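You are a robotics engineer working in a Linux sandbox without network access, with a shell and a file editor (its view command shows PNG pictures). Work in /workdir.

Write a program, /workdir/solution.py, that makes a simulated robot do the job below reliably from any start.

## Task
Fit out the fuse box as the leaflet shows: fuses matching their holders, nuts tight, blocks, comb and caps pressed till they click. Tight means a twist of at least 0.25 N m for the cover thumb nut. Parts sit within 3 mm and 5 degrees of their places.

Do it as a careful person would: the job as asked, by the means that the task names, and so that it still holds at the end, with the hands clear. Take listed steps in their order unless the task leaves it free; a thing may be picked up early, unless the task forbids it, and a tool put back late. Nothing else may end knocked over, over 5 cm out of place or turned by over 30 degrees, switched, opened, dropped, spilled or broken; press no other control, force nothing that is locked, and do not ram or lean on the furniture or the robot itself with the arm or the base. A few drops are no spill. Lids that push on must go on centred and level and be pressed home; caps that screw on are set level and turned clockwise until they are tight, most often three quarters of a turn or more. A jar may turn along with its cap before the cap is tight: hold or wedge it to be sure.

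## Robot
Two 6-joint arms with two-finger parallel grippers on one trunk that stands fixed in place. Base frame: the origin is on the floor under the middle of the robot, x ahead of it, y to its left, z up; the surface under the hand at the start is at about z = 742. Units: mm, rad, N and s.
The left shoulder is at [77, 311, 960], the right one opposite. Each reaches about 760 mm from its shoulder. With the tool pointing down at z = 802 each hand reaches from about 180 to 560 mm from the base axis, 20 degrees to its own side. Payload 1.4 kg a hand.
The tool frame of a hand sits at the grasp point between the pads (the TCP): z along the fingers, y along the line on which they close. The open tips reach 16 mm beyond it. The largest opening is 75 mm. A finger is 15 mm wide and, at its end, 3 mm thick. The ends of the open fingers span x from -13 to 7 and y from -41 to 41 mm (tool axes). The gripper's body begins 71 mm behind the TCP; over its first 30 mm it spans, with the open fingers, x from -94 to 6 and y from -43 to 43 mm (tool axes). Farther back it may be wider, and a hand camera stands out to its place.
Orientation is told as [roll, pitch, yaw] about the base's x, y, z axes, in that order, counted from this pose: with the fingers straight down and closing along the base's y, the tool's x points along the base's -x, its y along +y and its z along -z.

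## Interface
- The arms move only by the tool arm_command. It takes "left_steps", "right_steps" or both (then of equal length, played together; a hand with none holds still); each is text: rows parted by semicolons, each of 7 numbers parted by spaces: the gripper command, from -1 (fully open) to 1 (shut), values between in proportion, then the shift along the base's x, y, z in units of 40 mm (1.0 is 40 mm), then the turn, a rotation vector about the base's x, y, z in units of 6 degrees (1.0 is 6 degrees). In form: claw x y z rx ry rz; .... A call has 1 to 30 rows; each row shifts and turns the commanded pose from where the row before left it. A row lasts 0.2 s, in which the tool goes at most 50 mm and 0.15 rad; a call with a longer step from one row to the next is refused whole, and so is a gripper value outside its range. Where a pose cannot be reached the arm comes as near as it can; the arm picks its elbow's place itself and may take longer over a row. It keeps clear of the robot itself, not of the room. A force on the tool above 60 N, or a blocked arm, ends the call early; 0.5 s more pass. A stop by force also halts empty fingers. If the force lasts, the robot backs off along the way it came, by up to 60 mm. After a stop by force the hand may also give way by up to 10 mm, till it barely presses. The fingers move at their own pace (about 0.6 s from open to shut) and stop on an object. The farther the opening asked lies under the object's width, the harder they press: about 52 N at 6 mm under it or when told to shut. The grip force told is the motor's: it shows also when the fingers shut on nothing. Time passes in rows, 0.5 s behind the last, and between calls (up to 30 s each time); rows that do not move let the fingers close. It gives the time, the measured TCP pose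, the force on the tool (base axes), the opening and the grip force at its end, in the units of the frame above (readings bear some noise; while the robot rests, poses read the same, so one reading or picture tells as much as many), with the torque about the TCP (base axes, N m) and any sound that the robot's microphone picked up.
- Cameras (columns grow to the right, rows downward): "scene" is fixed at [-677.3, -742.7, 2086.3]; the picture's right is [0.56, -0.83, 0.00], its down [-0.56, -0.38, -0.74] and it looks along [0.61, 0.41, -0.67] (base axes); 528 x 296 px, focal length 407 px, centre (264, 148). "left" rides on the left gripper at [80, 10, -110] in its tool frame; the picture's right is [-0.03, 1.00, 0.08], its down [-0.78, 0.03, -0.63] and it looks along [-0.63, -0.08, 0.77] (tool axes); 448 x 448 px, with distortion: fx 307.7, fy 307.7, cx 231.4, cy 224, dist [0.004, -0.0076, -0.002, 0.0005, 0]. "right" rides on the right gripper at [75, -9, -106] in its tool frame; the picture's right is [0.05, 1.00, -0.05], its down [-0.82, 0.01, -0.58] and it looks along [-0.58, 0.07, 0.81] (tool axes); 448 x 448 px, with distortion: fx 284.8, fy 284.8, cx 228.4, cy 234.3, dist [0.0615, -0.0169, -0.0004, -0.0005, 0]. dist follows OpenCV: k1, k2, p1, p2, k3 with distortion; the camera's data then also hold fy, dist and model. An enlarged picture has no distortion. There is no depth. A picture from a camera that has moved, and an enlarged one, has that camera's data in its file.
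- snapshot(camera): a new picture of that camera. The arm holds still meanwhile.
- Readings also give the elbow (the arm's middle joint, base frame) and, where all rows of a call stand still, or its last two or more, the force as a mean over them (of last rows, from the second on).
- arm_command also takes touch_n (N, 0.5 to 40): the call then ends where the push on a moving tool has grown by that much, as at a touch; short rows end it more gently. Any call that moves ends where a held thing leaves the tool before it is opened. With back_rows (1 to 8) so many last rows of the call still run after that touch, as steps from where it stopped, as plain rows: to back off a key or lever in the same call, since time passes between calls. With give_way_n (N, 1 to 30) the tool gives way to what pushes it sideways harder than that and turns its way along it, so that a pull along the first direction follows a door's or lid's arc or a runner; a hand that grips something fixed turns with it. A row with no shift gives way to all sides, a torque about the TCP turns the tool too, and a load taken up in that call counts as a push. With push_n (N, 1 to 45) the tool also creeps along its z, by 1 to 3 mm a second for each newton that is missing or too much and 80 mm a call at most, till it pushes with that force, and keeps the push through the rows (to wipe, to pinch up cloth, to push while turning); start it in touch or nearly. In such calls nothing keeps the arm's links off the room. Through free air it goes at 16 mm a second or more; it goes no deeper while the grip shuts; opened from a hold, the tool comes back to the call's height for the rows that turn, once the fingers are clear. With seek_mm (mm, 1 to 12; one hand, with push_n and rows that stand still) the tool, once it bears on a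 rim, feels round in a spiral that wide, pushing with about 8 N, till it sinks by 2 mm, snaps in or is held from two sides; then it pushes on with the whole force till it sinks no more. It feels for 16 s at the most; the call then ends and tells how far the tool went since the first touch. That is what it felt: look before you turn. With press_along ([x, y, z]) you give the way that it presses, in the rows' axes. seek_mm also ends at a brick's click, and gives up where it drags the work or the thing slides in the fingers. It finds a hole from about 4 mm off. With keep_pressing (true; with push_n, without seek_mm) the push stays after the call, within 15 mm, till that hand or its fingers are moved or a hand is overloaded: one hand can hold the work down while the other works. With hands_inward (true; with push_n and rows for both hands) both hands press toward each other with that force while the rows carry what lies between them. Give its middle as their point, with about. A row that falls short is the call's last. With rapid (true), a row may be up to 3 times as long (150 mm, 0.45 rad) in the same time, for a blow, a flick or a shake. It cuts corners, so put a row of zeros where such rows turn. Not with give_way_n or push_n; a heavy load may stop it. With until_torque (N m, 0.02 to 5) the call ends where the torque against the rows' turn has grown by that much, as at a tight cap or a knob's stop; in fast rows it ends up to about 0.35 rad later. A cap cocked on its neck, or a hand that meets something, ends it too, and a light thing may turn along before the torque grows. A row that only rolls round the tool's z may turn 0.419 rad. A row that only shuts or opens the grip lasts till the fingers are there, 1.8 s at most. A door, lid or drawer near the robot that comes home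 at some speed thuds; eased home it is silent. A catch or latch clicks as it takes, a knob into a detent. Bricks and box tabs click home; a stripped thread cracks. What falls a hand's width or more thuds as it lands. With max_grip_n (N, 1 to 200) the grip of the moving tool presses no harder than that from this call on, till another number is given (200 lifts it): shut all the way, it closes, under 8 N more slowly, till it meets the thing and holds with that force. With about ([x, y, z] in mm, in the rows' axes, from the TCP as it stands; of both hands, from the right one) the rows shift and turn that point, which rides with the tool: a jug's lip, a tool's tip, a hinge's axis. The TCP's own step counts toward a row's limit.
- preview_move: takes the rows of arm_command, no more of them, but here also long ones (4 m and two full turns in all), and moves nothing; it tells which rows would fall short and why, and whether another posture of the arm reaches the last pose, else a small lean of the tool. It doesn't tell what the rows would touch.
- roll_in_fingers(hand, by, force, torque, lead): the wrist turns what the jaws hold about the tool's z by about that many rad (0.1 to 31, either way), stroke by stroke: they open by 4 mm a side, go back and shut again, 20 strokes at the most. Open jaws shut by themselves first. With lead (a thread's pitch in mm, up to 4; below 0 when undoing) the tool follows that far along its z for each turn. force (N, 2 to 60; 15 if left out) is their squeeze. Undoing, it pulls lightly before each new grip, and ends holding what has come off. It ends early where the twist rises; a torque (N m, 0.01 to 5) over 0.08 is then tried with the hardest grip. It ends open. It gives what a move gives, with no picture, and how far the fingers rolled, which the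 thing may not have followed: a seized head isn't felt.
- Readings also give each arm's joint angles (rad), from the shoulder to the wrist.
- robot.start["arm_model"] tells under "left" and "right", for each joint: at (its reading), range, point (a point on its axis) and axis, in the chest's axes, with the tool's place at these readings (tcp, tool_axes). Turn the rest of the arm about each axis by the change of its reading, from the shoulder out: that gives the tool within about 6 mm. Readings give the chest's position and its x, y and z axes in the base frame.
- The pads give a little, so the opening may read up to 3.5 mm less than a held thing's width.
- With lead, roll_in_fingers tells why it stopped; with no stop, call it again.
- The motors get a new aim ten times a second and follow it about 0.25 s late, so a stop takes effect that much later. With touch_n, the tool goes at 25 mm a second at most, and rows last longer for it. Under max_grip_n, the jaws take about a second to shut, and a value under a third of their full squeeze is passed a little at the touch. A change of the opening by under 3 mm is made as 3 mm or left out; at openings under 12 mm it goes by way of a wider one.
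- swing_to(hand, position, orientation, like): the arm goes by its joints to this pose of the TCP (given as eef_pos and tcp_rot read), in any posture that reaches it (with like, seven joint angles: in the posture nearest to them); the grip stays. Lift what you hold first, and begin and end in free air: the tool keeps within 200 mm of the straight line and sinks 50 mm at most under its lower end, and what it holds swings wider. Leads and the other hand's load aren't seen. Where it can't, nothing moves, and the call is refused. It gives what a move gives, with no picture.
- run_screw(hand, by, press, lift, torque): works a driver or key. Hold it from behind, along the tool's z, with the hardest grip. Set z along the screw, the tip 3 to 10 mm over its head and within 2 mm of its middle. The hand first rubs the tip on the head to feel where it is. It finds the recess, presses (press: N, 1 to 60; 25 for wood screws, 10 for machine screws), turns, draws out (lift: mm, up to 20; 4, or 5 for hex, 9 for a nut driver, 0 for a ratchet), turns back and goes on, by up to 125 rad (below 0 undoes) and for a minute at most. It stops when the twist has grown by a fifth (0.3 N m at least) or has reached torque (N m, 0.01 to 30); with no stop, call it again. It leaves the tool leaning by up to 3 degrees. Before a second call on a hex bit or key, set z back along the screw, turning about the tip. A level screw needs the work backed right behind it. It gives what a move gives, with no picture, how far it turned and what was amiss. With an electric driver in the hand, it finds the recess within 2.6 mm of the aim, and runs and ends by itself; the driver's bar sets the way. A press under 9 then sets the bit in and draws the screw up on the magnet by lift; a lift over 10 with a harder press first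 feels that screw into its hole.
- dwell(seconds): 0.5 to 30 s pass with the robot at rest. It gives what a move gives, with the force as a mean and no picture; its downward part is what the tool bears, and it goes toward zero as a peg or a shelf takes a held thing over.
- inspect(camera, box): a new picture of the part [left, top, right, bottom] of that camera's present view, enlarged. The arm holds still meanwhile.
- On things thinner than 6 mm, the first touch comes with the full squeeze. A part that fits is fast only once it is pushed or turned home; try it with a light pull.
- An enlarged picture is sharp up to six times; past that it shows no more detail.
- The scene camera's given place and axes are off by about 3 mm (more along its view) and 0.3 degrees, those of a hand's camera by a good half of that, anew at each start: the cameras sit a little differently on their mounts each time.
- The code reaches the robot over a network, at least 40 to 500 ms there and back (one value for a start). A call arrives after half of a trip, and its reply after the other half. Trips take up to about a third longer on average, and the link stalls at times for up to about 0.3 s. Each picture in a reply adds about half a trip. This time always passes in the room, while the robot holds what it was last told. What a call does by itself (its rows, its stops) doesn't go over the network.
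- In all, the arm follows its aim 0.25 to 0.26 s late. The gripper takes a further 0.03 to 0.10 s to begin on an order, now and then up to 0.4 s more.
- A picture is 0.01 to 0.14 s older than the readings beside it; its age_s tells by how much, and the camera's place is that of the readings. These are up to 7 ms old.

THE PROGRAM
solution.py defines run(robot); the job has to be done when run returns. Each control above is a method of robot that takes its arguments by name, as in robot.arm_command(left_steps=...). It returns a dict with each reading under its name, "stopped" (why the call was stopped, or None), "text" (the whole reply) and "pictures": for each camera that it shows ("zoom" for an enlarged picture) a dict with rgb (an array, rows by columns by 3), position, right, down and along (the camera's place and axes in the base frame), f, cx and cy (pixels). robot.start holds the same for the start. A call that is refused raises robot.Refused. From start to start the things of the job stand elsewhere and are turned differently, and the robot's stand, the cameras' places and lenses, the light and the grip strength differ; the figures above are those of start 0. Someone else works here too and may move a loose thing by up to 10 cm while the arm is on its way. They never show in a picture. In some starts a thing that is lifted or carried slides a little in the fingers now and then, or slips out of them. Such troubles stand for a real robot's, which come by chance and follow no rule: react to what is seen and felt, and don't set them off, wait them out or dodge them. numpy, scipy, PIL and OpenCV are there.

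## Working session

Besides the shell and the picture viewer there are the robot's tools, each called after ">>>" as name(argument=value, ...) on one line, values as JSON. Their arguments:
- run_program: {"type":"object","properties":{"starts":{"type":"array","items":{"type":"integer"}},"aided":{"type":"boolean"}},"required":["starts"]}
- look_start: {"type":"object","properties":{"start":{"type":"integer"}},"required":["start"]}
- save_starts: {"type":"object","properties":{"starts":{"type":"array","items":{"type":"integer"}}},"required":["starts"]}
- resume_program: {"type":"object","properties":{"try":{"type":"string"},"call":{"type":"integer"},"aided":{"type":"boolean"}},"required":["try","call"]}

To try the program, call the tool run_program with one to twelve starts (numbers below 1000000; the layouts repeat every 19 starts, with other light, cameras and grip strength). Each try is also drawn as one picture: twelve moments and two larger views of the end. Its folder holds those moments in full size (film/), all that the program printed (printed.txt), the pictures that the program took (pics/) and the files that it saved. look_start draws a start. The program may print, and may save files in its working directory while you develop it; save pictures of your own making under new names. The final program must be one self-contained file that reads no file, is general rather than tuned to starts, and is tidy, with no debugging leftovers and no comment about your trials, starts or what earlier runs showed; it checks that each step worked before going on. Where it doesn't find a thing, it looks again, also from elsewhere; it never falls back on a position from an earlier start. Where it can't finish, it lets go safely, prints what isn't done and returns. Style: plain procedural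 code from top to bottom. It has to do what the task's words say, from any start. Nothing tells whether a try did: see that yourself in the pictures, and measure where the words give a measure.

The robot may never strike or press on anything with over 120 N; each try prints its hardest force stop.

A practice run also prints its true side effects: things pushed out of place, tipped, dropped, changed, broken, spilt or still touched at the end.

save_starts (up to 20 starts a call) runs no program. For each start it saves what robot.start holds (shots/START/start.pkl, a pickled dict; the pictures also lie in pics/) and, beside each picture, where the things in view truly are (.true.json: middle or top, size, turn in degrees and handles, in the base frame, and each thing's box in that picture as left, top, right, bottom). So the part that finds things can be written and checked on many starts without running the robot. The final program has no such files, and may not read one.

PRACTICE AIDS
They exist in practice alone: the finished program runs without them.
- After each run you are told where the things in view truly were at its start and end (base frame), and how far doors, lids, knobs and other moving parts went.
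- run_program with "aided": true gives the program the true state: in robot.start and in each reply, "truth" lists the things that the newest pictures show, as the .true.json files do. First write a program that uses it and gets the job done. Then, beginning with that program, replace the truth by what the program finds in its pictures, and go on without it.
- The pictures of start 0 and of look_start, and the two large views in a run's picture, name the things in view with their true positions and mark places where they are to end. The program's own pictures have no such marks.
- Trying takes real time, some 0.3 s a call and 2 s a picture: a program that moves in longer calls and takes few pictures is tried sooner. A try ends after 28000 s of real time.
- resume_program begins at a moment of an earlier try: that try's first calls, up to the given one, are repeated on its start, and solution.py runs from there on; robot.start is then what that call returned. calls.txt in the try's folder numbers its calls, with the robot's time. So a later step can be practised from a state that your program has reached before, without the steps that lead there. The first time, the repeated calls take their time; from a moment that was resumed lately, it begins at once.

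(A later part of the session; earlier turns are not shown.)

```bash
cd /workdir; grep -n "resting_poses\|\.rest\b" src/*.py | cut -c1-170; sed -n 110,167p src/d_find.py
```

```text
src/b_shapes.py:138:def resting_poses(kind, solids):
src/d_find.py:82:    return probes_on(solids, resting_poses(kind, solids)[rest])
src/e_calib.py:104:        guesses = [g for rest in range(len(resting_poses(thing.kind, solids)))
src/e_calib.py:111:                found.append(Record(look=look, fit=fit, rest=guess.rest, score=guess.colour * fit.support ** 2))
src/e_calib.py:114:        return [f for f in found if f.rest == lead.rest and f.fit.support > 0.45
src/e_calib.py:166:    for rest in range(1 if upright else len(resting_poses(thing.kind, solids))):
src/h_survey.py:75:        for rest in resting_poses(kind, shape(kind, None, thing.size)):
src/i_plan.py:154:    for rest in resting_poses(thing.kind, solids) if may_turn else ():
src/j_hands.py:95:    arm.rest = rests_of(world, thing)[0]
src/j_hands.py:124:    resting = [arm.rest, *resting_poses(thing.kind, solids)]
src/j_hands.py:151:    taker.held, taker.rest = thing, np.eye(4)
    for view in views:
        lens = np.array([[view.f, 0, view.centre[0]], [0, view.f, view.centre[1]], [0, 0, 1]])
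        votes += ballots[cv2.warpPerspective(view.tints, lens @ inverse(view.camera)[:3] @ grid, votes.shape[1::-1],
                                             flags=cv2.WARP_INVERSE_MAP | cv2.INTER_NEAREST, borderValue=HIDDEN)]
    return votes[..., 0] / np.maximum(votes[..., 1], 1), grid


def leaflet_search(views, table_z):
    """The leaflet leans back from a line on the table, with white behind that line and none before or beside it."""
    shares, grid = tint_plan(views, ("white", "grey"), table_z, 5)
    probes = np.array([(x, y, np.sign(x)) for x in (-30, -8, 8, 30) for y in range(-180, 181, 20)]
                      + [(x, y, -1) for x in (5, 10, 15) for y in (-260, -235, 235, 260)])
    places = np.array(list(itertools.product(range(620, 920, 8), range(-400, 401, 16), [table_z], range(-45, 46, 3))))
    poses = pose(rot(EZ, places[:, 3] * DEG), places[:, :3])
    cells = ((apply(poses, probes)[..., :2] - grid[:2, 2]) / 5 + 0.5).astype(int).clip(0, np.array(shares.shape[::-1]) - 1)
    scores = shares[cells[..., 1], cells[..., 0]] @ probes[:, 2]
    return poses[scores.argmax()]


def colour_search(views, thing, rest, table_z, count):
    """The likeliest few places for a thing that rests on the table in this way."""
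    probes = colour_probes(thing.kind, thing.colour, thing.size, rest)
    own = [tint for tint, score in SHOWS_AS.get(thing.colour, {}).items() if score > 0]
    tints, anchor, step, turns = {
        "box": (("grey", "black"), (0, 0, RAIL_Z), 12, 24), "cover": (("white",), (82, 0, COVER_Z), 18, 24),
        "rack": (("wood",), (0, 0, 20), 15, 24), "comb": (("orange", "red"), (0, 0, 17), 5, 48),
        "isolator": (("white",), (0, 0, 18), 9, 24), "holder": (own, (0, 0, 42), 7, 24),
        "fuse": (own, (0, 0, 19), 3, 24 if rest else 1),
    }.get(thing.kind, (("black", "grey"), (0, 0, 9), 4, 12 if rest else 1))
    anchor = apply(probes.T, np.array(anchor) * thing.size)
    shares, grid = tint_plan(views, tints, table_z + anchor[2], step)
    blobs, found = ndimage.label(shares > 0.3, np.ones((3, 3)))[0], []
    moves = np.array(list(itertools.product((0, -step, step), (0, -step, step), (0,), (0, -6 / turns, 6 / turns)[:turns])))

    def rated(places, witnesses):
        poses = pose(rot(EZ, places[:, 3]), places[:, :3]) @ shift(-anchor) @ probes.T
        score, share = np.mean([colour_scores(view, probes, poses) for view in witnesses], 0)
        return score / (0.7 * share + 0.3), poses

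    for rows, columns in ndimage.value_indices(blobs, ignore_value=0).values():
        spots = np.stack([columns, rows, np.ones(len(rows))], 1) @ grid[:3].T
        worth = [(clearness(view, spots) * (tints_at(view, apply(inverse(view.camera), spots)) != HIDDEN)).mean()
                 for view in views if len(spots) > 2]
        witnesses = [views[k] for k in np.argsort(worth)[::-1][:6] if worth[k] > 0.15]
        if not witnesses:
            continue
        places = np.array([(*spot, 2 * math.pi * k / turns) for spot in spots for k in range(turns)])
        scores = rated(places, witnesses[:3])[0]
        for _ in range(3):
            best = places[scores.argmax()]
            if scores.max() < 0.1:
                break
            scores[(length(places[:, :2] - best[:2]) < 4 * step) & (np.cos(places[:, 3] - best[3]) > 0.8)] = -1
            for fineness in (0.5, 0.5, 0.25, 0.12):
                fine, poses = rated(best + fineness * moves, witnesses)
                best = best + fineness * moves[fine.argmax()]
            found.append(Record(colour=fine.max(), T=poses[fine.argmax()], rest=rest, views=witnesses))
    return sorted((f for f in found if f.colour > 0.25), key=lambda f: -f.colour)[:count]
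```

```bash
cd /workdir; ls; wc -l src/*
```

```text
ck.txt
final.py
pics
runs
shots
solution.py
src
src_035
src_039
src_041
src_043
src_044
src_045
src_046
src_047
src_048
src_049
src_051
src_053
start0
tools
v
      0 src/__pycache__
    184 src/a_kin.py
    153 src/b_shapes.py
    172 src/c_fit.py
    167 src/d_find.py
    177 src/e_calib.py
    166 src/f_move.py
    194 src/g_room.py
    221 src/h_survey.py
    245 src/i_plan.py
    205 src/j_hands.py
    267 src/k_mount.py
    221 src/l_job.py
   2372 total
```

```bash
cd /workdir; cat src/l_job.py
```

```text
# ---------------------------------------------------------------------------
# The job
# ---------------------------------------------------------------------------
WORK_X = 450


def steps_of(world):
    """The parts in the leaflet's order, each with its seat."""
    def parts(kind):
        return sorted((t for t in world.things if t.kind == kind), key=lambda t: (*world.box.colour, None).index(t.colour))

    slots = (1, 2, 3, 4)
    places = {"isolator": (0,), "holder": slots, "comb": (0,), "cover": (0,), "nut": (-1, 1), "fuse": slots, "cap": slots}
    return [(thing, seat_of(world, thing, place)) for kind in places for thing, place in zip(parts(kind), places[kind])]


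def loose_parts(world):
    """The parts that lie about, the nearest first."""
    return sorted((t for t, _ in steps_of(world) if t.seat is None and t.T is not None), key=lambda t: t.T[0, 3])


def find_lost(world):
    for lost in (t for t in world.things if t.T is None):
        search(world, lost.last_seen)


def next_leg(world, thing, seat):
    """The next leg to the seat if there is a way to it, or else to a handy place: by a sure grip or by a slanted one."""
    if seat is not None and (thing.kind not in BLOCKS or thing.ends_known or thing.T[2, 2] > 0.5):
        leg = leg_to_seat(world, thing, seat)
        if leg.cost < np.inf:
            return leg
    leg = leg_aside(world, thing, grips_of(thing.kind, thing.size))
    return leg if leg.cost < np.inf else leg_aside(world, thing, slanted_grips(thing))


def draw_nearer(world, thing):
    """Slide a part to where it can be gripped, or as far as a straight move goes that way."""
    maps, outline = surroundings(world, thing), apply(thing.T, outline_points(thing))
    moves = np.array(list(itertools.product(range(-200, 1, 20), range(-200, 201, 20), [0])))
    room = headroom(maps[EASY], outline + 3 * EZ + np.linspace(moves / 12, moves, 12)[:, :, None])
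    moves, straight = moves[room[-1] > 0], (room.min(0) > 0)[room[-1] > 0]
    flat = Record(**{**vars(thing), "T": laid_flat(world, thing, thing.T)})
    to_go = 30 * np.min([grip_costs(world, thing, shift([0 * EX, *moves]) @ flat.T, grips, maps)[1:].min((1, 2), initial=30)
                         for grips in (grips_of(thing.kind, thing.size), slanted_grips(flat))], 0)
    apart = length(moves[:, None] - moves)
    for _ in range(30):
        to_go = np.where(apart < 30, to_go + apart, np.inf).min(1, initial=np.inf)
    costs = np.where(straight & moves.any(1), to_go + 0.5 * length(moves), np.inf)
    for off_centre, move in itertools.product((0, 0.7, -0.7), moves[np.argsort(costs)[:min(20, np.isfinite(costs).sum())]]):
        across = np.cross(unit(move), EZ)
        depth, breadth = ((centre_of(thing) - outline) @ np.transpose([unit(move), across])).max(0)
        middle = np.append(centre_of(thing)[:2], world.table_z + 4) + off_centre * breadth * across
        points = middle - np.outer(spaced(-depth if off_centre else 4, depth + 14, 4), unit(move))
        arm, start = drag_start(world, thing, move, points, 0)
        if arm:
            log(thing, 'DRAG', move, arm.hand, start[:3, 2], apply(start, 14 * EZ) - centre_of(thing))
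            moved = drag(world, arm, start, move + 6 * unit(move), 0, 2 * (np.ptp(outline[:, 2]) < 30), 20)
            thing.T, thing.last_seen = None, centre_of(thing) + moved
            return
    raise Trouble(f"no hand reaches the {name_of(thing)}")


def free_up(world, thing):
    """Take away a part that is in the hand's way, or else slide the thing itself."""
    others = {t.number: t for t in loose_parts(world) if t is not thing}
    leg = next_leg(Record(**{**vars(world), "things": [t for t in world.things if t.number not in others]}), thing, None)
    q = joints_for(leg.arm, leg.start @ leg.grip)[0]
    for other in others.values() if leg.cost < np.inf else ():
        if clearance(leg.arm, q, leg.width + 7, height_maps(0, [(solids_of(other), other.T)])) < 0:
            if next_leg(world, other, None).cost < np.inf:
                return deliver(world, other, None)
    draw_nearer(world, thing)


def deliver(world, thing, seat):
    """Bring a part to its seat or, without one, to a handy place."""
    for _ in range(15):
        checkpoint(world)  # dev
        find_lost(world)
        thing.last_seen = centre_of(thing)
        leg = next_leg(world, thing, seat)
        log(thing, 'LEG', leg.arm.hand, leg.cost, 'table' if leg.end is not None else 'hand' if leg.taken else 'seat', math.acos(min(1, -(leg.start @ leg.grip)[2, 2])) / DEG, leg.width, thing.last_seen[:2])
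        if leg.cost == np.inf:
            free_up(world, thing)
        elif not pick_up(world, thing, leg):
            continue
        elif length(difference(leg.grip, leg.arm.grasp)[:2]) > 12 * DEG:
            put_aside(world, leg.arm)
        elif leg.end is None:
            if leg.taken:
                hand_over(world, leg.arm, leg.taken)
            return mount(world, other_arm(world, leg.arm) if leg.taken else leg.arm, leg.seat)
        else:
            put_down(world, leg.arm, leg.end)
        if seat is None and leg.cost < np.inf:
            return search(world, thing.last_seen)
    raise Trouble(f"the {name_of(thing)} could not be brought to its seat")


def slide_box(world, goal, tolerance):
    """Draw the box nearer by its front wall, or push it back with shut fingers, till it stands level with the goal."""
    box = world.box
    for tries_left in range(8, -1, -1):
        way = apply(inverse(box.T), goal)[1]
        if abs(way) < tolerance:
            return
        opening, near, far, height = (FULL_OPENING, -51, -33, 28) if way < 0 else (0, -70, -78, 30)
        points = apply(box.T, box.size * spaced((0, near, height), (0, far, height), 4))
        move = (way + 4 * np.sign(way)) * box.T[:3, 1]
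        arm, start = drag_start(world, box, move, points, opening)
        log(box, 'SLIDE', way, opening, arm and (arm.hand, start[:3, 2], start[:3, 0]))
        if arm is None or not tries_left:
            break
        note_box(world, shift(drag(world, arm, start, move, opening, 0, 30)) @ box.T)
        find_box(world)
    print(f"The box could not be slid the last {abs(way):.0f} mm.")


def make_room(world, home):
    """Draw the box to where the hands reach all its seats, and fetch the parts that it will bar once it is built up."""
    if any(t.seat is not None for t in world.things): return  # dev
    pull = max(home[0, 3] - WORK_X, 0) / home[0, 1]
    half = world.size * np.array([125, 90]) + 12
    world.reserved = [([cuboid(half[0], (-half[1] - pull, half[1]), (0, 100), "black")], home)]
    lane = height_maps(0, world.reserved)[TIGHT]
    find_lost(world)
    for thing in loose_parts(world):
        in_front = apply(inverse(home), centre_of(thing))[1] < 0
        if pull > 15 and in_front and headroom(lane, apply(thing.T, outline_points(thing))) < 0:
            deliver(world, thing, None)
    slide_box(world, apply(home, -pull * EY), 15)
    built = [(solids_of(thing), world.box.T @ seat) for thing, seat in steps_of(world)]
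    for thing in loose_parts(world):
        if pick_costs(world, thing, grips_of(thing.kind, thing.size), built)[1].min() > 4:
            deliver(world, thing, None)


def fit_part(world, thing, seat):
    """Fit a part; if an earlier try left it at its seat, see first whether that will do."""
    centre = centre_of(thing, world.box.T @ seat)
    if length(thing.last_seen - centre) < 50:
        arm = nearest_arm(world, centre)
        look_from(world, arm, [centre], (-0.6, 0.5 * SIDE[arm.hand], 1), 220, thing)
        if secure(world, arm, thing, seat):
            return
    deliver(world, thing, seat)


def clear_hand(world, arm):
    """Bring a hand up and back from wherever it was stopped, and put down what it still holds."""
    take_in(world, world.robot.dwell(seconds=1))
    if arm.held and arm.gap < 2.5:
        arm.held.T, arm.held = None, None
    if clearance(arm, arm.q, arm.gap, surroundings(world, arm.held), HAND_BALL, load=load_of(arm)) < 5:
        for _ in range(2):
            play(world, arm, [arm.q], 0.3)
        if not arm.held or arm.held.fast:
            let_go(world, arm, 6)
        withdraw(world, arm, 30)
    if arm.held:
        put_aside(world, arm)
    park(world, arm)


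def clear_hands(world):
    """The higher hand goes first. Both get a second turn, as one may have been in the other's way."""
    for arm in 2 * sorted(world.arms, key=lambda arm: (bool(arm.held), -tool_pose(arm)[2, 3])):
        with suppress(Trouble, world.robot.Refused):
            clear_hand(world, arm)
    world.seating = None


def persist(world, step, *arguments):
    """Try a step till it works; after trouble the hands come clear and look at the box anew."""
    for attempt in itertools.count():
        try:
            if attempt:
                clear_hands(world)
                if any(arm.held for arm in world.arms):
                    raise Trouble("a hand is not free")
                find_box(world)
            return step(world, *arguments)
        except (Trouble, ValueError, world.robot.Refused) as trouble:
            if attempt == 9:
                raise
            log_trouble(trouble)
            print("Trying again:", trouble)


def do_job(world):
    home = world.box.T
    home = world.home = getattr(world, "home", home)  # dev
    persist(world, make_room, home)
    for thing, seat in steps_of(world):
        if thing.seat is not None: continue  # dev
        persist(world, fit_part, thing, seat)
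        print("Fitted:", name_of(thing))
    checkpoint(world)  # dev
    persist(world, slide_box, home[:3, 3], 30)


def run(robot):
    world = new_world(robot)
    try:
        try:
            survey(world, 0)
        except Trouble as trouble:
            log_trouble(trouble)
            print("Looking again:", trouble)
            survey(world, 1)
        checkpoint(world)  # dev
        do_job(world)
        print("The fuse box is fitted out.")
    except (Trouble, ValueError, robot.Refused) as trouble:
        log_trouble(trouble)
        print("Stopped:", trouble)
        print("Not fitted:", ", ".join(name_of(t) for t in world.things if t.kind in STRAIGHT and t.seat is None) or "nothing")
    clear_hands(world)
```

```bash
cd /workdir; cat src/h_survey.py src/k_mount.py
```

```text
# ---------------------------------------------------------------------------
# Looking the table over
# ---------------------------------------------------------------------------
# Where each hand looks, on its own side, and with how much roll (degrees)
SURVEY_SPOTS = ((270, 630, -30), (500, 630, -60), (720, 600, -30), (740, 390, 0), (740, 190, -20), (740, 0, 40),
                (580, -20, 90), (580, 200, 30), (580, 420, -20), (420, 500, -40), (420, 300, 10), (420, 100, 50),
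                (270, 0, -30), (270, 220, 0), (270, 440, 30))
# From which sides each hand looks at the box to learn its errors: direction, distance, roll (degrees) and elbow (rad)
BOX_TOUR = (((-1, 0.2, 0.5), 260, 0, None), ((-0.4, 1, 0.7), 220, -70, None), ((-0.2, 0.6, 1), 220, -40, 0.5),
            ((-0.2, 0, 1), 220, 40, 0.65), ((-0.4, 0, 1), 220, 80, None), ((-0.6, 0.3, 1), 220, 0, None))
# The heights on which a dropped part may land: the table, the board or the rack, the rail or the cover, the fitted cover
LEVELS = (0, 21, RAIL_Z, RIM_Z + COVER_Z)


def shoulder_side(arm, spot):
    """The direction from which an arm sees a spot with ease."""
    return unit(arm_base(arm.hand) - np.multiply(spot, (1, 1, 0)))


def nearest_arm(world, spot):
    return world.arms[int(spot[1] < 0)]


def overview(world, arm, spot, direction, roll):
    look_from(world, arm, [spot], direction, 360, roll=roll)
    return [picture(world, arm, box) for box in ((0, 0, 448, 448), (0, 0, 256, 256), (192, 0, 448, 256))]


def with_tints(views):
    for view in views:
        view.tints = tint_map(view)
    return views


def balance_white(arm, views):
    pixels = np.concatenate([v.image[::4, ::4].reshape(-1, 3) for v in views if v.arm is arm])
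    pixels = pixels[pixels.max(1) < 245]
    pixels = pixels[pixels.min(1) >= np.percentile(pixels.min(1), 92)]
    arm.gains = 1 / np.median(pixels / pixels.mean(1, keepdims=True), 0).astype(np.float32)


def read_label(world, thing, views):
    """A block looks the same from both ends but for its print. Turn its pose round if that shows at the wrong end."""
    patch = thing.size * np.array(list(itertools.product(range(-6, 7), range(-19, -9), [NOSE_Z])))
    for view in views:
        eye, ends = view.camera[:3, 3], [apply(T, patch) for T in (thing.T, thing.T @ HALF_TURN)]
        hiding = bodies_of(world) + [(solids, view.camera @ T) for solids, T in view.riders]
        shown = np.all([in_sight(eye, points, hiding).reshape(13, -1) for points in ends], (0, 2))
        at = project(view, apply(inverse(view.camera), ends)).astype(np.float32)
        if shown.sum() > 4 and 0 < at.min() < at.max() < len(view.image) and unit(eye - ends[0][0]) @ thing.T[:3, 2] > 0.2:
            lines = cv2.remap(view.image, at[..., 0], at[..., 1], cv2.INTER_LINEAR).reshape(2, 13, -1, 3)[:, shown]
            printed, plain = np.median(length(lines.std(2)), 1) + 1
            log(thing, 'label', printed, plain, shown.mean())
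            if max(printed, plain) > 3 * min(printed, plain):
                thing.T, thing.ends_known = thing.T if printed > plain else thing.T @ HALF_TURN, True


def read_ends(thing, views):
    """Only its pins tell the comb's ends apart, and only its handle the cover's. Turn the pose round if they fit better so."""
    telling, rest = ([s for s in solids_of(thing) if (s.paint in ("copper", "grey")) == tells] for tells in (True, False))
    as_found, turned_round = (fit_edges(views, telling, T, [(rest, T)], [0.1] * 6, (1,)).support
                              for T in (thing.T, thing.T @ HALF_TURN))
    log(thing, 'ends', as_found, turned_round)
    if turned_round > as_found:
        thing.T = thing.T @ HALF_TURN
    thing.ends_known = abs(turned_round - as_found) > 0.2


def read_face(world, thing, views):
    """Caps and nuts are both black and round. See which of them fits best, and on which of its faces."""
    place, options = shift((*centre_of(thing)[:2], world.table_z)), [(thing.kind, thing.T)]
    for kind in ("cap", "nut"):
        for rest in resting_poses(kind, shape(kind, None, thing.size)):
            headings = np.arange(0, 360, 360 if abs(rest[2, 2]) > 0.5 else 30) * DEG
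            options += [(kind, T) for T in place @ spin(EZ, headings) @ rest]
    fits = [fit_edges(views, shape(kind, None, thing.size), T, bodies_of(world, thing), (0.2, 0.2, 15, 5, 5, 1), (6, 3, 1.5, 1))
            for kind, T in options]
    best = np.argmax([fit.support + fit.all_round + 0.1 * (fit.T[2, 2] > 0.5) + 0.1 * (fit is fits[0]) for fit in fits])
    if best:
        log(thing, 'rather', options[best][0], fits[best].T[2, 2], fits[best].support, fits[best].all_round, fits[0].all_round)
        thing.T = laid_flat(world, thing, fits[best].T) if options[best][0] == thing.kind else None


def read_strips(box, views):
    """The coloured strips on the box's floor tell which way round it stands and where each holder goes."""
    points = box.size * np.array([[(a + t * (b - a), y, FLOOR_Z) for t in (0.2, 0.5, 0.8) for y in (-51, 51)]
                                  for a, b in zip(SLOT_EDGES[1:], SLOT_EDGES[2:])])
    readings = []
    for T in (box.T, box.T @ HALF_TURN):
        tints = np.concatenate([tints_at(view, apply(inverse(view.camera) @ T, points)) for view in views], 1)
        readings += [(sum((row == TINTS.index(colour)).sum() for row, colour in zip(tints, order)), order, T)
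                     for order in itertools.permutations(COLOURS)]
    _, box.colour, box.T = max(readings, key=lambda reading: reading[0])
    log(box, box.colour, sorted(int(r[0]) for r in readings)[-3:])


def colours_agree(view, solids, T):
    return colour_scores(*with_tints([view]), probes_on(solids, set_on_level(solids, T)), T[None])[0][0] > 0.8


def examine(world, arm, thing, T):
    """Have a close look at a place where the thing may lie, flat or else propped up, and note it down if it does."""
    look, solids, others = [close_up(world, arm, corners_at(thing, T))], solids_of(thing), bodies_of(world, thing)
    flat, least = on_table(world, thing, T), {"fuse": 0.38, "comb": 0.48, "nut": 0.5}.get(thing.kind, 0.55)
    if flat:
        fit = fit_widely(look, solids, laid_flat(world, thing, T), others, (0.2, 0.2, 5, 5, 5, 1), (6, 3, 1.5, 1))
    if not flat or 0.25 < fit.support < (0.7 if thing.kind in BLOCKS else least):
        free = fit_widely(look, solids, T, others, (6, 6, 4, 4, 4, 3), (6, 3, 1.5, 1), enough=0.78)
        if not flat or free.support > max(fit.support + 0.1, 0.69):
            fit, flat, least = free, False, 0.55
    log(thing, 'examine', fit.support, centre_of(thing, T), centre_of(thing, fit.T) - centre_of(thing, T), fit.all_round, 'flat' if flat else 'free', draw=(look, solids, fit.T))
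    thing.T = laid_flat(world, thing, fit.T) if flat else fit.T
    if thing.kind == "fuse" and colours_agree(look[0], solids, fit.T):
        return look
    if fit.support < least or thing.kind in ("cap", "nut") and fit.all_round < 0.18:
        thing.T = None
    elif thing.kind in ("cap", "nut") and fit.support < 0.85 and flat:
        read_face(world, thing, look)
    elif thing.kind in BLOCKS and not thing.ends_known:
        read_label(world, thing, look)
    elif thing.kind in ("comb", "cover") and not thing.ends_known:
        read_ends(thing, look)
    return look


def confirm(world, thing, T):
    centre = centre_of(thing, T)
    arm = nearest_arm(world, centre)
    direction = shoulder_side(arm, centre) + 0.9 * T[:3, 2] * (thing.kind in BLOCKS) + EZ * (thing.kind == "comb")
    look_from(world, arm, apply(T, corners_of(solids_of(thing))), direction, 260, thing)
    return examine(world, arm, thing, T)


def find_in(world, views, thorough, level=0):
    """Find the missing things in these views, the larger ones first. Returns the close looks that it took."""
    looks = []
    for (kind, _), alike in itertools.groupby([t for t in world.things if t.T is None], lambda t: (t.kind, t.colour)):
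        missing, tries = list(alike), 3
        missing[0].ends_known = False
        guesses = candidates(world, views, missing[0], kind in ROUND and not thorough, level)
        for guess in guesses:
            centre = centre_of(missing[0], guess.T)
            if kind == "rack":
                missing[0].T = max(guesses, key=lambda g: g.agreeing * g.colour).T
                log(missing[0], *[(int(g.agreeing), round(g.colour, 2)) for g in guesses], centre_of(missing[0]))
            elif all(length(centre - centre_of(t)) > 15 for t in world.things if t.T is not None):
                with suppress(Trouble):
                    looks.append(confirm(world, missing[0], guess.T))
                tries -= missing[0].T is None
            missing = [t for t in missing if t.T is None]
            if not missing or not tries:
                break
    return looks


def search(world, near):
    """Look for the missing things: first round the given place, then all over the table."""
    places = [(x, y * side) for x, y, _ in SURVEY_SPOTS for side in (-1, 1)]
    ring = [near[:2] + step for step in np.array([(0, 0), (0, 110), (0, -110), (0, 0), (-110, 0), (110, 0)])]
    views = []
    for k, place in enumerate(ring + sorted(places, key=lambda p: length(p - near[:2]))):
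        if all(t.T is not None for t in world.things):
            return
        spot = np.append(np.clip(place, (270, -650), (760, 650)), world.table_z)
        views = views[-3:] + with_tints(overview(world, nearest_arm(world, spot), spot, EZ, (-1) ** k))
        find_in(world, views, False)
        for level in LEVELS[:1 if world.unexplored or k < 2 else None]:
            find_in(world, views, True, level * world.size)
    if any(t.T is None for t in world.things):
        raise Trouble("not found: " + ", ".join(name_of(t) for t in world.things if t.T is None))


def recalibrate(world, looks):
    """Each arm finds the box along its rail for itself, so that the two cannot settle some holes apart."""
    box, things = world.box, [t for t in world.things if t.T is not None and t.kind not in ("leaflet", "rack")]
    for _ in range(3):
        sightings = []
        for arm in world.arms:
            own = [look for look in looks if look[0].arm is arm]
            box.T = fit_along_rail([look[0] for look in own], box, box.T, bodies_of(world, box),
                                   (0.01, 0.01, 2, 5, 5, 0.01), 4).T
            sightings += [s for thing in things for s in further_sightings(world, own, thing)]
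        calibrate(world, sightings)
        update_cameras(looks)
        log(None, 'calibrated', 1000 * world.size, world.table_z)


def survey(world, steepness):
    """Find everything on the table, and learn on the way how the arms' readings err."""
    box, looks = world.box, []
    for thing in world.things:
        thing.T, world.unexplored = None, UNEXPLORED
    for arm, (x, y, roll) in itertools.product(world.arms, SURVEY_SPOTS):
        spot = (x, y * SIDE[arm.hand], world.table_z)
        looks.append(overview(world, arm, spot, shoulder_side(arm, spot) + steepness * EZ, roll * SIDE[arm.hand] * DEG))
    views = list(itertools.chain(*looks))
    for arm in world.arms:
        balance_white(arm, views)
    with_tints(views)
    large = [t for t in world.things if t.kind in BLOCKS + ("box", "cover")]
    sightings = [s for thing in large for s in first_sightings(world, looks, thing)]
    if box.T is None:
        raise Trouble("not found: box")
    calibrate(world, sightings)
    update_cameras(looks)
    recalibrate(world, looks)
    for thing in large[1:]:
        thing.T = None
    world.leaflet.T = leaflet_search([without(view, bodies_of(world)) for view in views[::3]], world.table_z)
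    looks += find_in(world, views, False)
    search(world, np.array([680, 0]))
    world.unexplored = []
    read_strips(box, views)
    corners = corners_of(solids_of(box)[1:])
    for arm, ((x, y, z), distance, roll, elbow) in itertools.product(world.arms[::-1], BOX_TOUR):
        look_from(world, arm, apply(box.T, corners), (x, y * SIDE[arm.hand], z), distance, box,
                  roll=roll * SIDE[arm.hand] * DEG, elbow=elbow)
        looks.append([close_up(world, arm, apply(box.T, corners[side * corners[:, 0] > 0])) for side in (-1, 1)])
    recalibrate(world, looks)


# ---------------------------------------------------------------------------
# Seating a part, with the other hand's camera watching from the side
# ---------------------------------------------------------------------------
# A part that sinks to within this height of its seat under a light push has found its way in
ENTERED = {"isolator": 6.5, "holder": 6.5, "comb": 7, "cover": 3, "nut": 7.5, "fuse": 14, "cap": 10}
# After each look: how far aside, and towards where (degrees), a part that bears on the rim of its seat is tried next
PECKS = ((1.2, (0, 120, 240)), (1.2, (60, 180, 300)), (2.1, (30, 150, 270)), (2.1, (90, 210, 330)))
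STROKE_STEP, THREAD_PITCH = 7.5 * DEG, 0.8


def assembly(world):
    """The box and all that is seated in it, as the solids of one body. The cover has play, so it counts for less."""
    return solids_of(world.box) + [solid(apply(t.seat, s.corners), s.paint, s.trust * (0.3 if t.kind == "cover" else 1))
                                   for t in world.things if t.seat is not None for s in solids_of(t)]


def note_box(world, T):
    world.box.T = laid_flat(world, world.box, T)
    for thing in world.things:
        if thing.seat is not None:
            thing.T = world.box.T @ thing.seat


def find_box(world):
    """See where the box stands, though it may have been moved by a hand's width."""
    box, arm, solids = world.box, nearest_arm(world, centre_of(world.box)), assembly(world)
    moves = np.array(list(itertools.product(range(-120, 121, 12), range(-120, 121, 12), [0], range(-35, 36, 7))))
    poses, probes = box.T @ pose(rot(EZ, moves[:, 3] * DEG), moves[:, :3]), probes_on(solids, np.eye(4))
    for direction in ((-0.6, 0, 1), (-0.6, SIDE[arm.hand], 1), (-1.5, 0, 1)):
        look_from(world, arm, [centre_of(box)], direction, 360, box)
        look = with_tints([picture(world, arm)])
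        guesses = [box.T, *poses[np.argsort(-colour_scores(look[0], probes, poses)[0])[:8]]]
        fits = [fit_edges(look, solids, T, bodies_of(world, box), (0.1, 0.1, 5, 15, 15, 0.5), (12, 6, 3, 2)) for T in guesses]
        best = max(fits, key=lambda fit: fit.support)
        log(box, 'found', best.support, difference(box.T, best.T)[2:] / (DEG, 1, 1, 1), draw=(look, solids, best.T))
        if best.support > 0.5:
            return note_box(world, best.T)
    raise Trouble("not found: box")


def watch(world, arm, thing, seat):
    """Bring the other hand's camera to where it sees the part and its seat from another side than this hand's does."""
    observer = other_arm(world, arm)
    outline = outline_points(thing)
    outline = outline[outline[:, 2] < 15]
    points = np.concatenate([apply(T, outline[::len(outline) // count])
                             for T, count in ((thing.T, 18), (world.box.T @ seat, 6))])
    own = unit((true_camera(arm, arm.errors, arm.q)[:3, 3] - points.mean(0)) * (1, 1, thing.kind != "fuse"))

    def dislike(directions):
        return 2 * (directions @ own) ** 2 + 3 * (directions[:, 2] - 0.55) ** 2

    observer.opening = FULL_OPENING
    travel(world, observer, viewpoint(world, observer, points, dislike, 300 if thing.kind == "cover" else 220, thing))


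def measure(world, arms, thing, spread):
    """The box's pose and the part's as the first arm has them. Each camera takes its bearings from the box."""
    fixed, solids, points = assembly(world), solids_of(thing), corners_at(thing, thing.T)
    views, boxes = [], []
    for arm in arms:
        wide = close_up(world, arm, corners_at(world.box, world.box.T))
        views.append(close_up(world, arm, [*points, *(points - 15 * EZ)], 20 if thing.kind in ROUND else 15))
        boxes.append(fit_widely([wide, views[-1]], fixed, world.box.T, [(solids, thing.T)],
                                (0.3, 0.3, 0.8, 3, 3, 1.5), (5, 2.5, 1.2)))
        views[-1].camera = boxes[0].T @ inverse(boxes[-1].T) @ wide.camera
        views[-1].hiding = [(fixed, boxes[0].T)]  # dev
    fits = [fit(views, solids, thing.T, [(fixed, boxes[0].T)], spread, reaches, tool_pose(arms[0]))
            for fit, reaches in ((fit_widely, (5, 2.5, 1.2, 0.8)), (fit_edges, (1.2, 1.2, 0.8)))]
    part = max(fits, key=lambda fit: fit.support)
    if thing.kind in ROUND:
        part.T = part.T @ spin(EZ, -difference(thing.T, part.T)[2])
    log(thing, 'measure', *[b.support for b in boxes], *[difference(world.box.T, b.T)[2:] / (DEG, 1, 1, 1) for b in boxes], part.support, difference(thing.T, part.T) / (DEG, DEG, DEG, 1, 1, 1), draw=(views, solids, part.T))
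    if max(box.support for box in boxes) < 0.35:
        raise Trouble("the box is not where it was")
    note_box(world, max(boxes, key=lambda box: box.support * box.seen).T)
    return boxes[0].T, part


def line_up(world, arms, seat, height):
    """Bring the held part this high over its seat, as seen. Returns the tool's pose with the part on the seat."""
    arm, thing = arms[0], arms[0].held
    corners = corners_of(solids_of(thing))
    foot = corners[corners[:, 2] < 12] * (thing.kind not in ROUND)
    for rounds_left in (2, 1, 0):
        box, part = measure(world, arms, thing, IN_HAND_SPREAD)
        part.T = part.T if part.support > 0.48 else thing.T
        arm.grasp = inverse(part.T) @ tool_pose(arm)
        T = box @ seat @ arm.grasp
        off = apply(part.T, foot) - apply(box @ seat, foot + height * EZ)
        log(thing, 'off', difference(box @ seat, part.T) / (DEG, DEG, DEG, 1, 1, 1), world.settled[-1], true_off(world, thing, seat))
        if length(off * (1, 1, 0.3)).max() < 1.6 and part.T[:3, 2] @ box[:3, 2] > math.cos(2 * DEG) or not rounds_left:
            return T
        settle(world, arm, shift(height * EZ) @ T, 0.8, 5, inverse(arm.grasp)[:3, 3])


def height_over(arm, T):
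    return apply(tool_pose(arm), PAD_Z * EZ)[2] - apply(T, PAD_Z * EZ)[2]


def bear_down(world, arm, T, force):
    steer(world, arm, [T], 0.2, force, still=2)


def lower(world, arm, T):
    """Lower the hand towards T till it bears lightly on something. Returns the height that is left."""
    for height in spaced(height_over(arm, T), 0, 5)[1:]:
        steer(world, arm, [shift(height * EZ) @ T], 0.06)
        log(None, 'step', (apply(tool_pose(arm), PAD_Z * EZ) - apply(T, PAD_Z * EZ)) @ world.box.T[:3, :3], height)
        if height_over(arm, T) < height + 2.5:
            arm.bias = arm.bias + 0.4 * (joints_for(arm, shift(height_over(arm, T) * EZ) @ T)[0] - arm.q)
        else:
            bear_down(world, arm, shift(height * EZ) @ T, 3)
            if height_over(arm, T) > height + 2.5:
                break
    log(arm.held, 'lowered', (apply(tool_pose(arm), PAD_Z * EZ) - apply(T, PAD_Z * EZ)) @ world.box.T[:3, :3], arm.force)
    return height_over(arm, T)


def feel_in(world, arm, T, height, radius, angles):
    """Lower the held part into its seat; as long as it bears on the rim, lift it and try a little aside."""
    thing = arm.held
    for aside in (0 * EX, *(rot(EZ, np.multiply(angles, DEG)) @ (radius * EX))):
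        over = shift(aside + height * EZ) @ T
        settle(world, arm, over, 0.5 if thing.kind in ROUND else 0.8, 6, inverse(arm.grasp)[:3, 3])
        log(thing, 'peck', aside @ world.box.T[:3, :3], world.settled[-1], true_off(world, thing, inverse(world.box.T) @ T @ inverse(arm.grasp)))
        if lower(world, arm, shift(aside) @ T) < ENTERED[thing.kind] * world.size or thing.fast:
            return True
        log(thing, 'MISS', true_off(world, thing, inverse(world.box.T) @ T @ inverse(arm.grasp)))
        steer(world, arm, [over])
    return False


def press(world, arm):
    """Push the held part down harder and harder till it clicks."""
    T = tool_pose(arm)
    for force in (10, 18, 26, 34, 41, 47, 52):
        if not arm.held.fast:
            bear_down(world, arm, T, force)
            log(None, 'press', force, (tool_pose(arm)[:3, 3] - T[:3, 3]) @ world.box.T[:3, :3], arm.force, arm.gap)
    bear_down(world, arm, T, 2)
    return arm.held.fast


def longest_stroke(world, arm, nut):
    """The longest run of poses, clockwise and in the nut's frame, in which this arm can hold the nut."""
    grips = grips_of("nut", nut.size)
    poses = spin(EZ, -STROKE_STEP * np.arange(100)) @ grips.T[(grips.cost == 0) & (grips.T[:, 2, 2] < -0.7), None]
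    q, room = joints_for(arm, nut.T @ poses)
    free = (room > 0.1) & (clearance(arm, q, grips.width[0] + 10, surroundings(world, nut)) > 0)
    runs = ndimage.find_objects(ndimage.label(free, np.outer((0, 1, 0), (1, 1, 1)))[0])
    return max((poses[run][0] for run in runs), key=lambda stroke: -stroke[:, 2, 2].sum(), default=[])


def turn_nut(world, arm, nut, path, snug):
    """Make one stroke. Returns the twists felt, and the poses passed. The hand bears down on the nut meanwhile,
    which keeps the box from turning along."""
    stride, push = (1, 18) if snug else (3, 18) if nut.turns > 4.5 else (11, 10)
    settle(world, arm, path[0], 1.5, 3)
    set_opening(world, arm, 0, max_grip_n=200 if snug else 25)
    twists = []
    for steps in np.array_split(range(len(path)), math.ceil(len(path) / stride)):
        if arm.gap < 20 or nut.turns > 14:
            nut.turns = 0
            raise Trouble("the nut does not get tight")
        steer(world, arm, path[steps], 1, push, still=2)
        nut.turns += len(steps) * STROKE_STEP / (2 * math.pi)
        twists.append(arm.torque[2])
        if twists[-1] > (0.46 if snug else 0.17) or np.greater(twists, 0.22).sum() > 7:
            break
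    log(nut, 'twists', nut.turns, 100 * np.array(twists))
    steer(world, arm, path[steps[-1:]])
    let_go(world, arm, 10)
    return twists, path[:steps[-1] + 1]


def tighten(world, nut, seat):
    """Run a nut down its stud with a grip that slips once it is down, then pull it tight with the hardest grip.
    Rubbing fingers feel a twist too, so the nut counts as tight only if it resists from the very start of a stroke."""
    nut.T = world.box.T @ seat
    arm, stroke = max(((arm, longest_stroke(world, arm, nut)) for arm in world.arms), key=lambda option: len(option[1]))
    if len(stroke) < 6:
        raise Trouble("no hand has room to turn the nut")
    log(nut, 'stroke', arm.hand, len(stroke) * STROKE_STEP / DEG, math.acos(min(1, -stroke[0, 2, 2])) / DEG)
    arm.opening, snug = 40, False
    come_over(world, arm, nut.T @ stroke[0], 20)
    path = measure(world, [arm], nut, [1] * 6)[0] @ seat @ stroke
    settle(world, arm, shift(20 * EZ) @ path[0], 1.2)
    while True:
        twists, passed = turn_nut(world, arm, nut, shift(max(5.5 - THREAD_PITCH * nut.turns, 2) * EZ) @ path, snug)
        nut.fast = snug and max(twists[:4]) > 0.3
        if nut.fast:
            print(f"Tight after {nut.turns:.1f} turns, at {max(twists):.2f} N m.")
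            withdraw(world, arm)
            return arm
        snug = nut.turns > 9 or max(twists[-6:]) > 0.17
        steer(world, arm, passed[::-1], 1)


def mount(world, arm, seat):
    thing, observer = arm.held, other_arm(world, arm)
    height = STRAIGHT[thing.kind] * world.size
    beside = shift(4 * (thing.kind == "holder") * EX) @ seat
    come_over(world, arm, world.box.T @ beside @ arm.grasp, height)
    box, part = measure(world, [arm], thing, IN_HAND_SPREAD)
    if part.support > 0.55:
        arm.grasp = inverse(part.T) @ tool_pose(arm)
    steer(world, arm, way_up(world, arm, box @ beside @ arm.grasp, height + 6)[:0:-1])
    world.seating = thing
    for radius, angles in PECKS:
        watch(world, arm, thing, seat)
        T = line_up(world, [arm, observer], seat, height)
        if feel_in(world, arm, T, height, radius, angles):
            thing.fast |= thing.kind == "fuse"
            park(world, observer)
            if thing.kind not in CLICKING or press(world, arm):
                break
            steer(world, arm, [shift(height * EZ) @ T])
    else:
        raise Trouble(f"the {name_of(thing)} does not go home")
    let_go(world, arm, 4 if thing.kind == "comb" else 7)
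    thing.T = world.box.T @ seat
    withdraw(world, arm)
    world.seating = None
    if not secure(world, arm, thing, seat):
        raise Trouble(f"the {name_of(thing)} is not on its seat")


def on_seat(world, arm, thing, seat, most_height):
    """Whether a part stands square on its seat, and no higher over it than this. In doubt, look from elsewhere too."""
    best = Record(T=None, support=0.45)
    for direction in (None, (-1, 0, 0.8), (-0.5, SIDE[arm.hand], 0.8)):
        thing.T = world.box.T @ seat @ shift((most_height - 2.5) / 2 * EZ)
        if direction:
            look_from(world, arm, corners_at(thing, thing.T), direction, 220, thing)
        box, part = measure(world, [arm], thing, [2] * 6)
        tilt, off = np.split(difference(box @ seat, part.T), 2)
        if thing.kind in ROUND:
            sight = unit(apply(inverse(box @ seat), true_camera(arm, arm.errors, arm.q)[:3, 3]))
            off -= sight * np.clip(off[:2] @ sight[:2] / (sight[:2] @ sight[:2] + 0.2), -4, 4)
        log(thing, 'SEATED?', part.support, tilt / DEG, off)
        square = length(off[:2]) < 2.7 and off[2] < most_height and length(tilt[:2]) < 5 * DEG
        if square and part.support > (0.68 if thing.kind == "fuse" and not thing.fast else 0.4):
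            return True
        best = max(best, part, key=lambda fit: fit.support)
    thing.T, thing.fast = best.T, False
    return False


def secure(world, arm, thing, seat):
    """Make sure that a part which was let go on its seat is there and fast. Returns False if it has to be fitted anew."""
    if thing.kind == "nut":
        if not thing.turns and not on_seat(world, arm, thing, seat, ENTERED["nut"]):
            return False
        if not thing.fast:
            arm = tighten(world, thing, seat)
        if not on_seat(world, arm, thing, seat, 2.5):
            raise Trouble("the nut is not down on the cover")
    elif not (thing.kind in CLICKING and thing.fast):
        if not on_seat(world, arm, thing, seat, 2.5) or thing.kind in CLICKING:
            return False
    thing.seat = seat
    log(thing, 'DONE', true_off(world, thing, seat))
    note_box(world, world.box.T)
    return True
```

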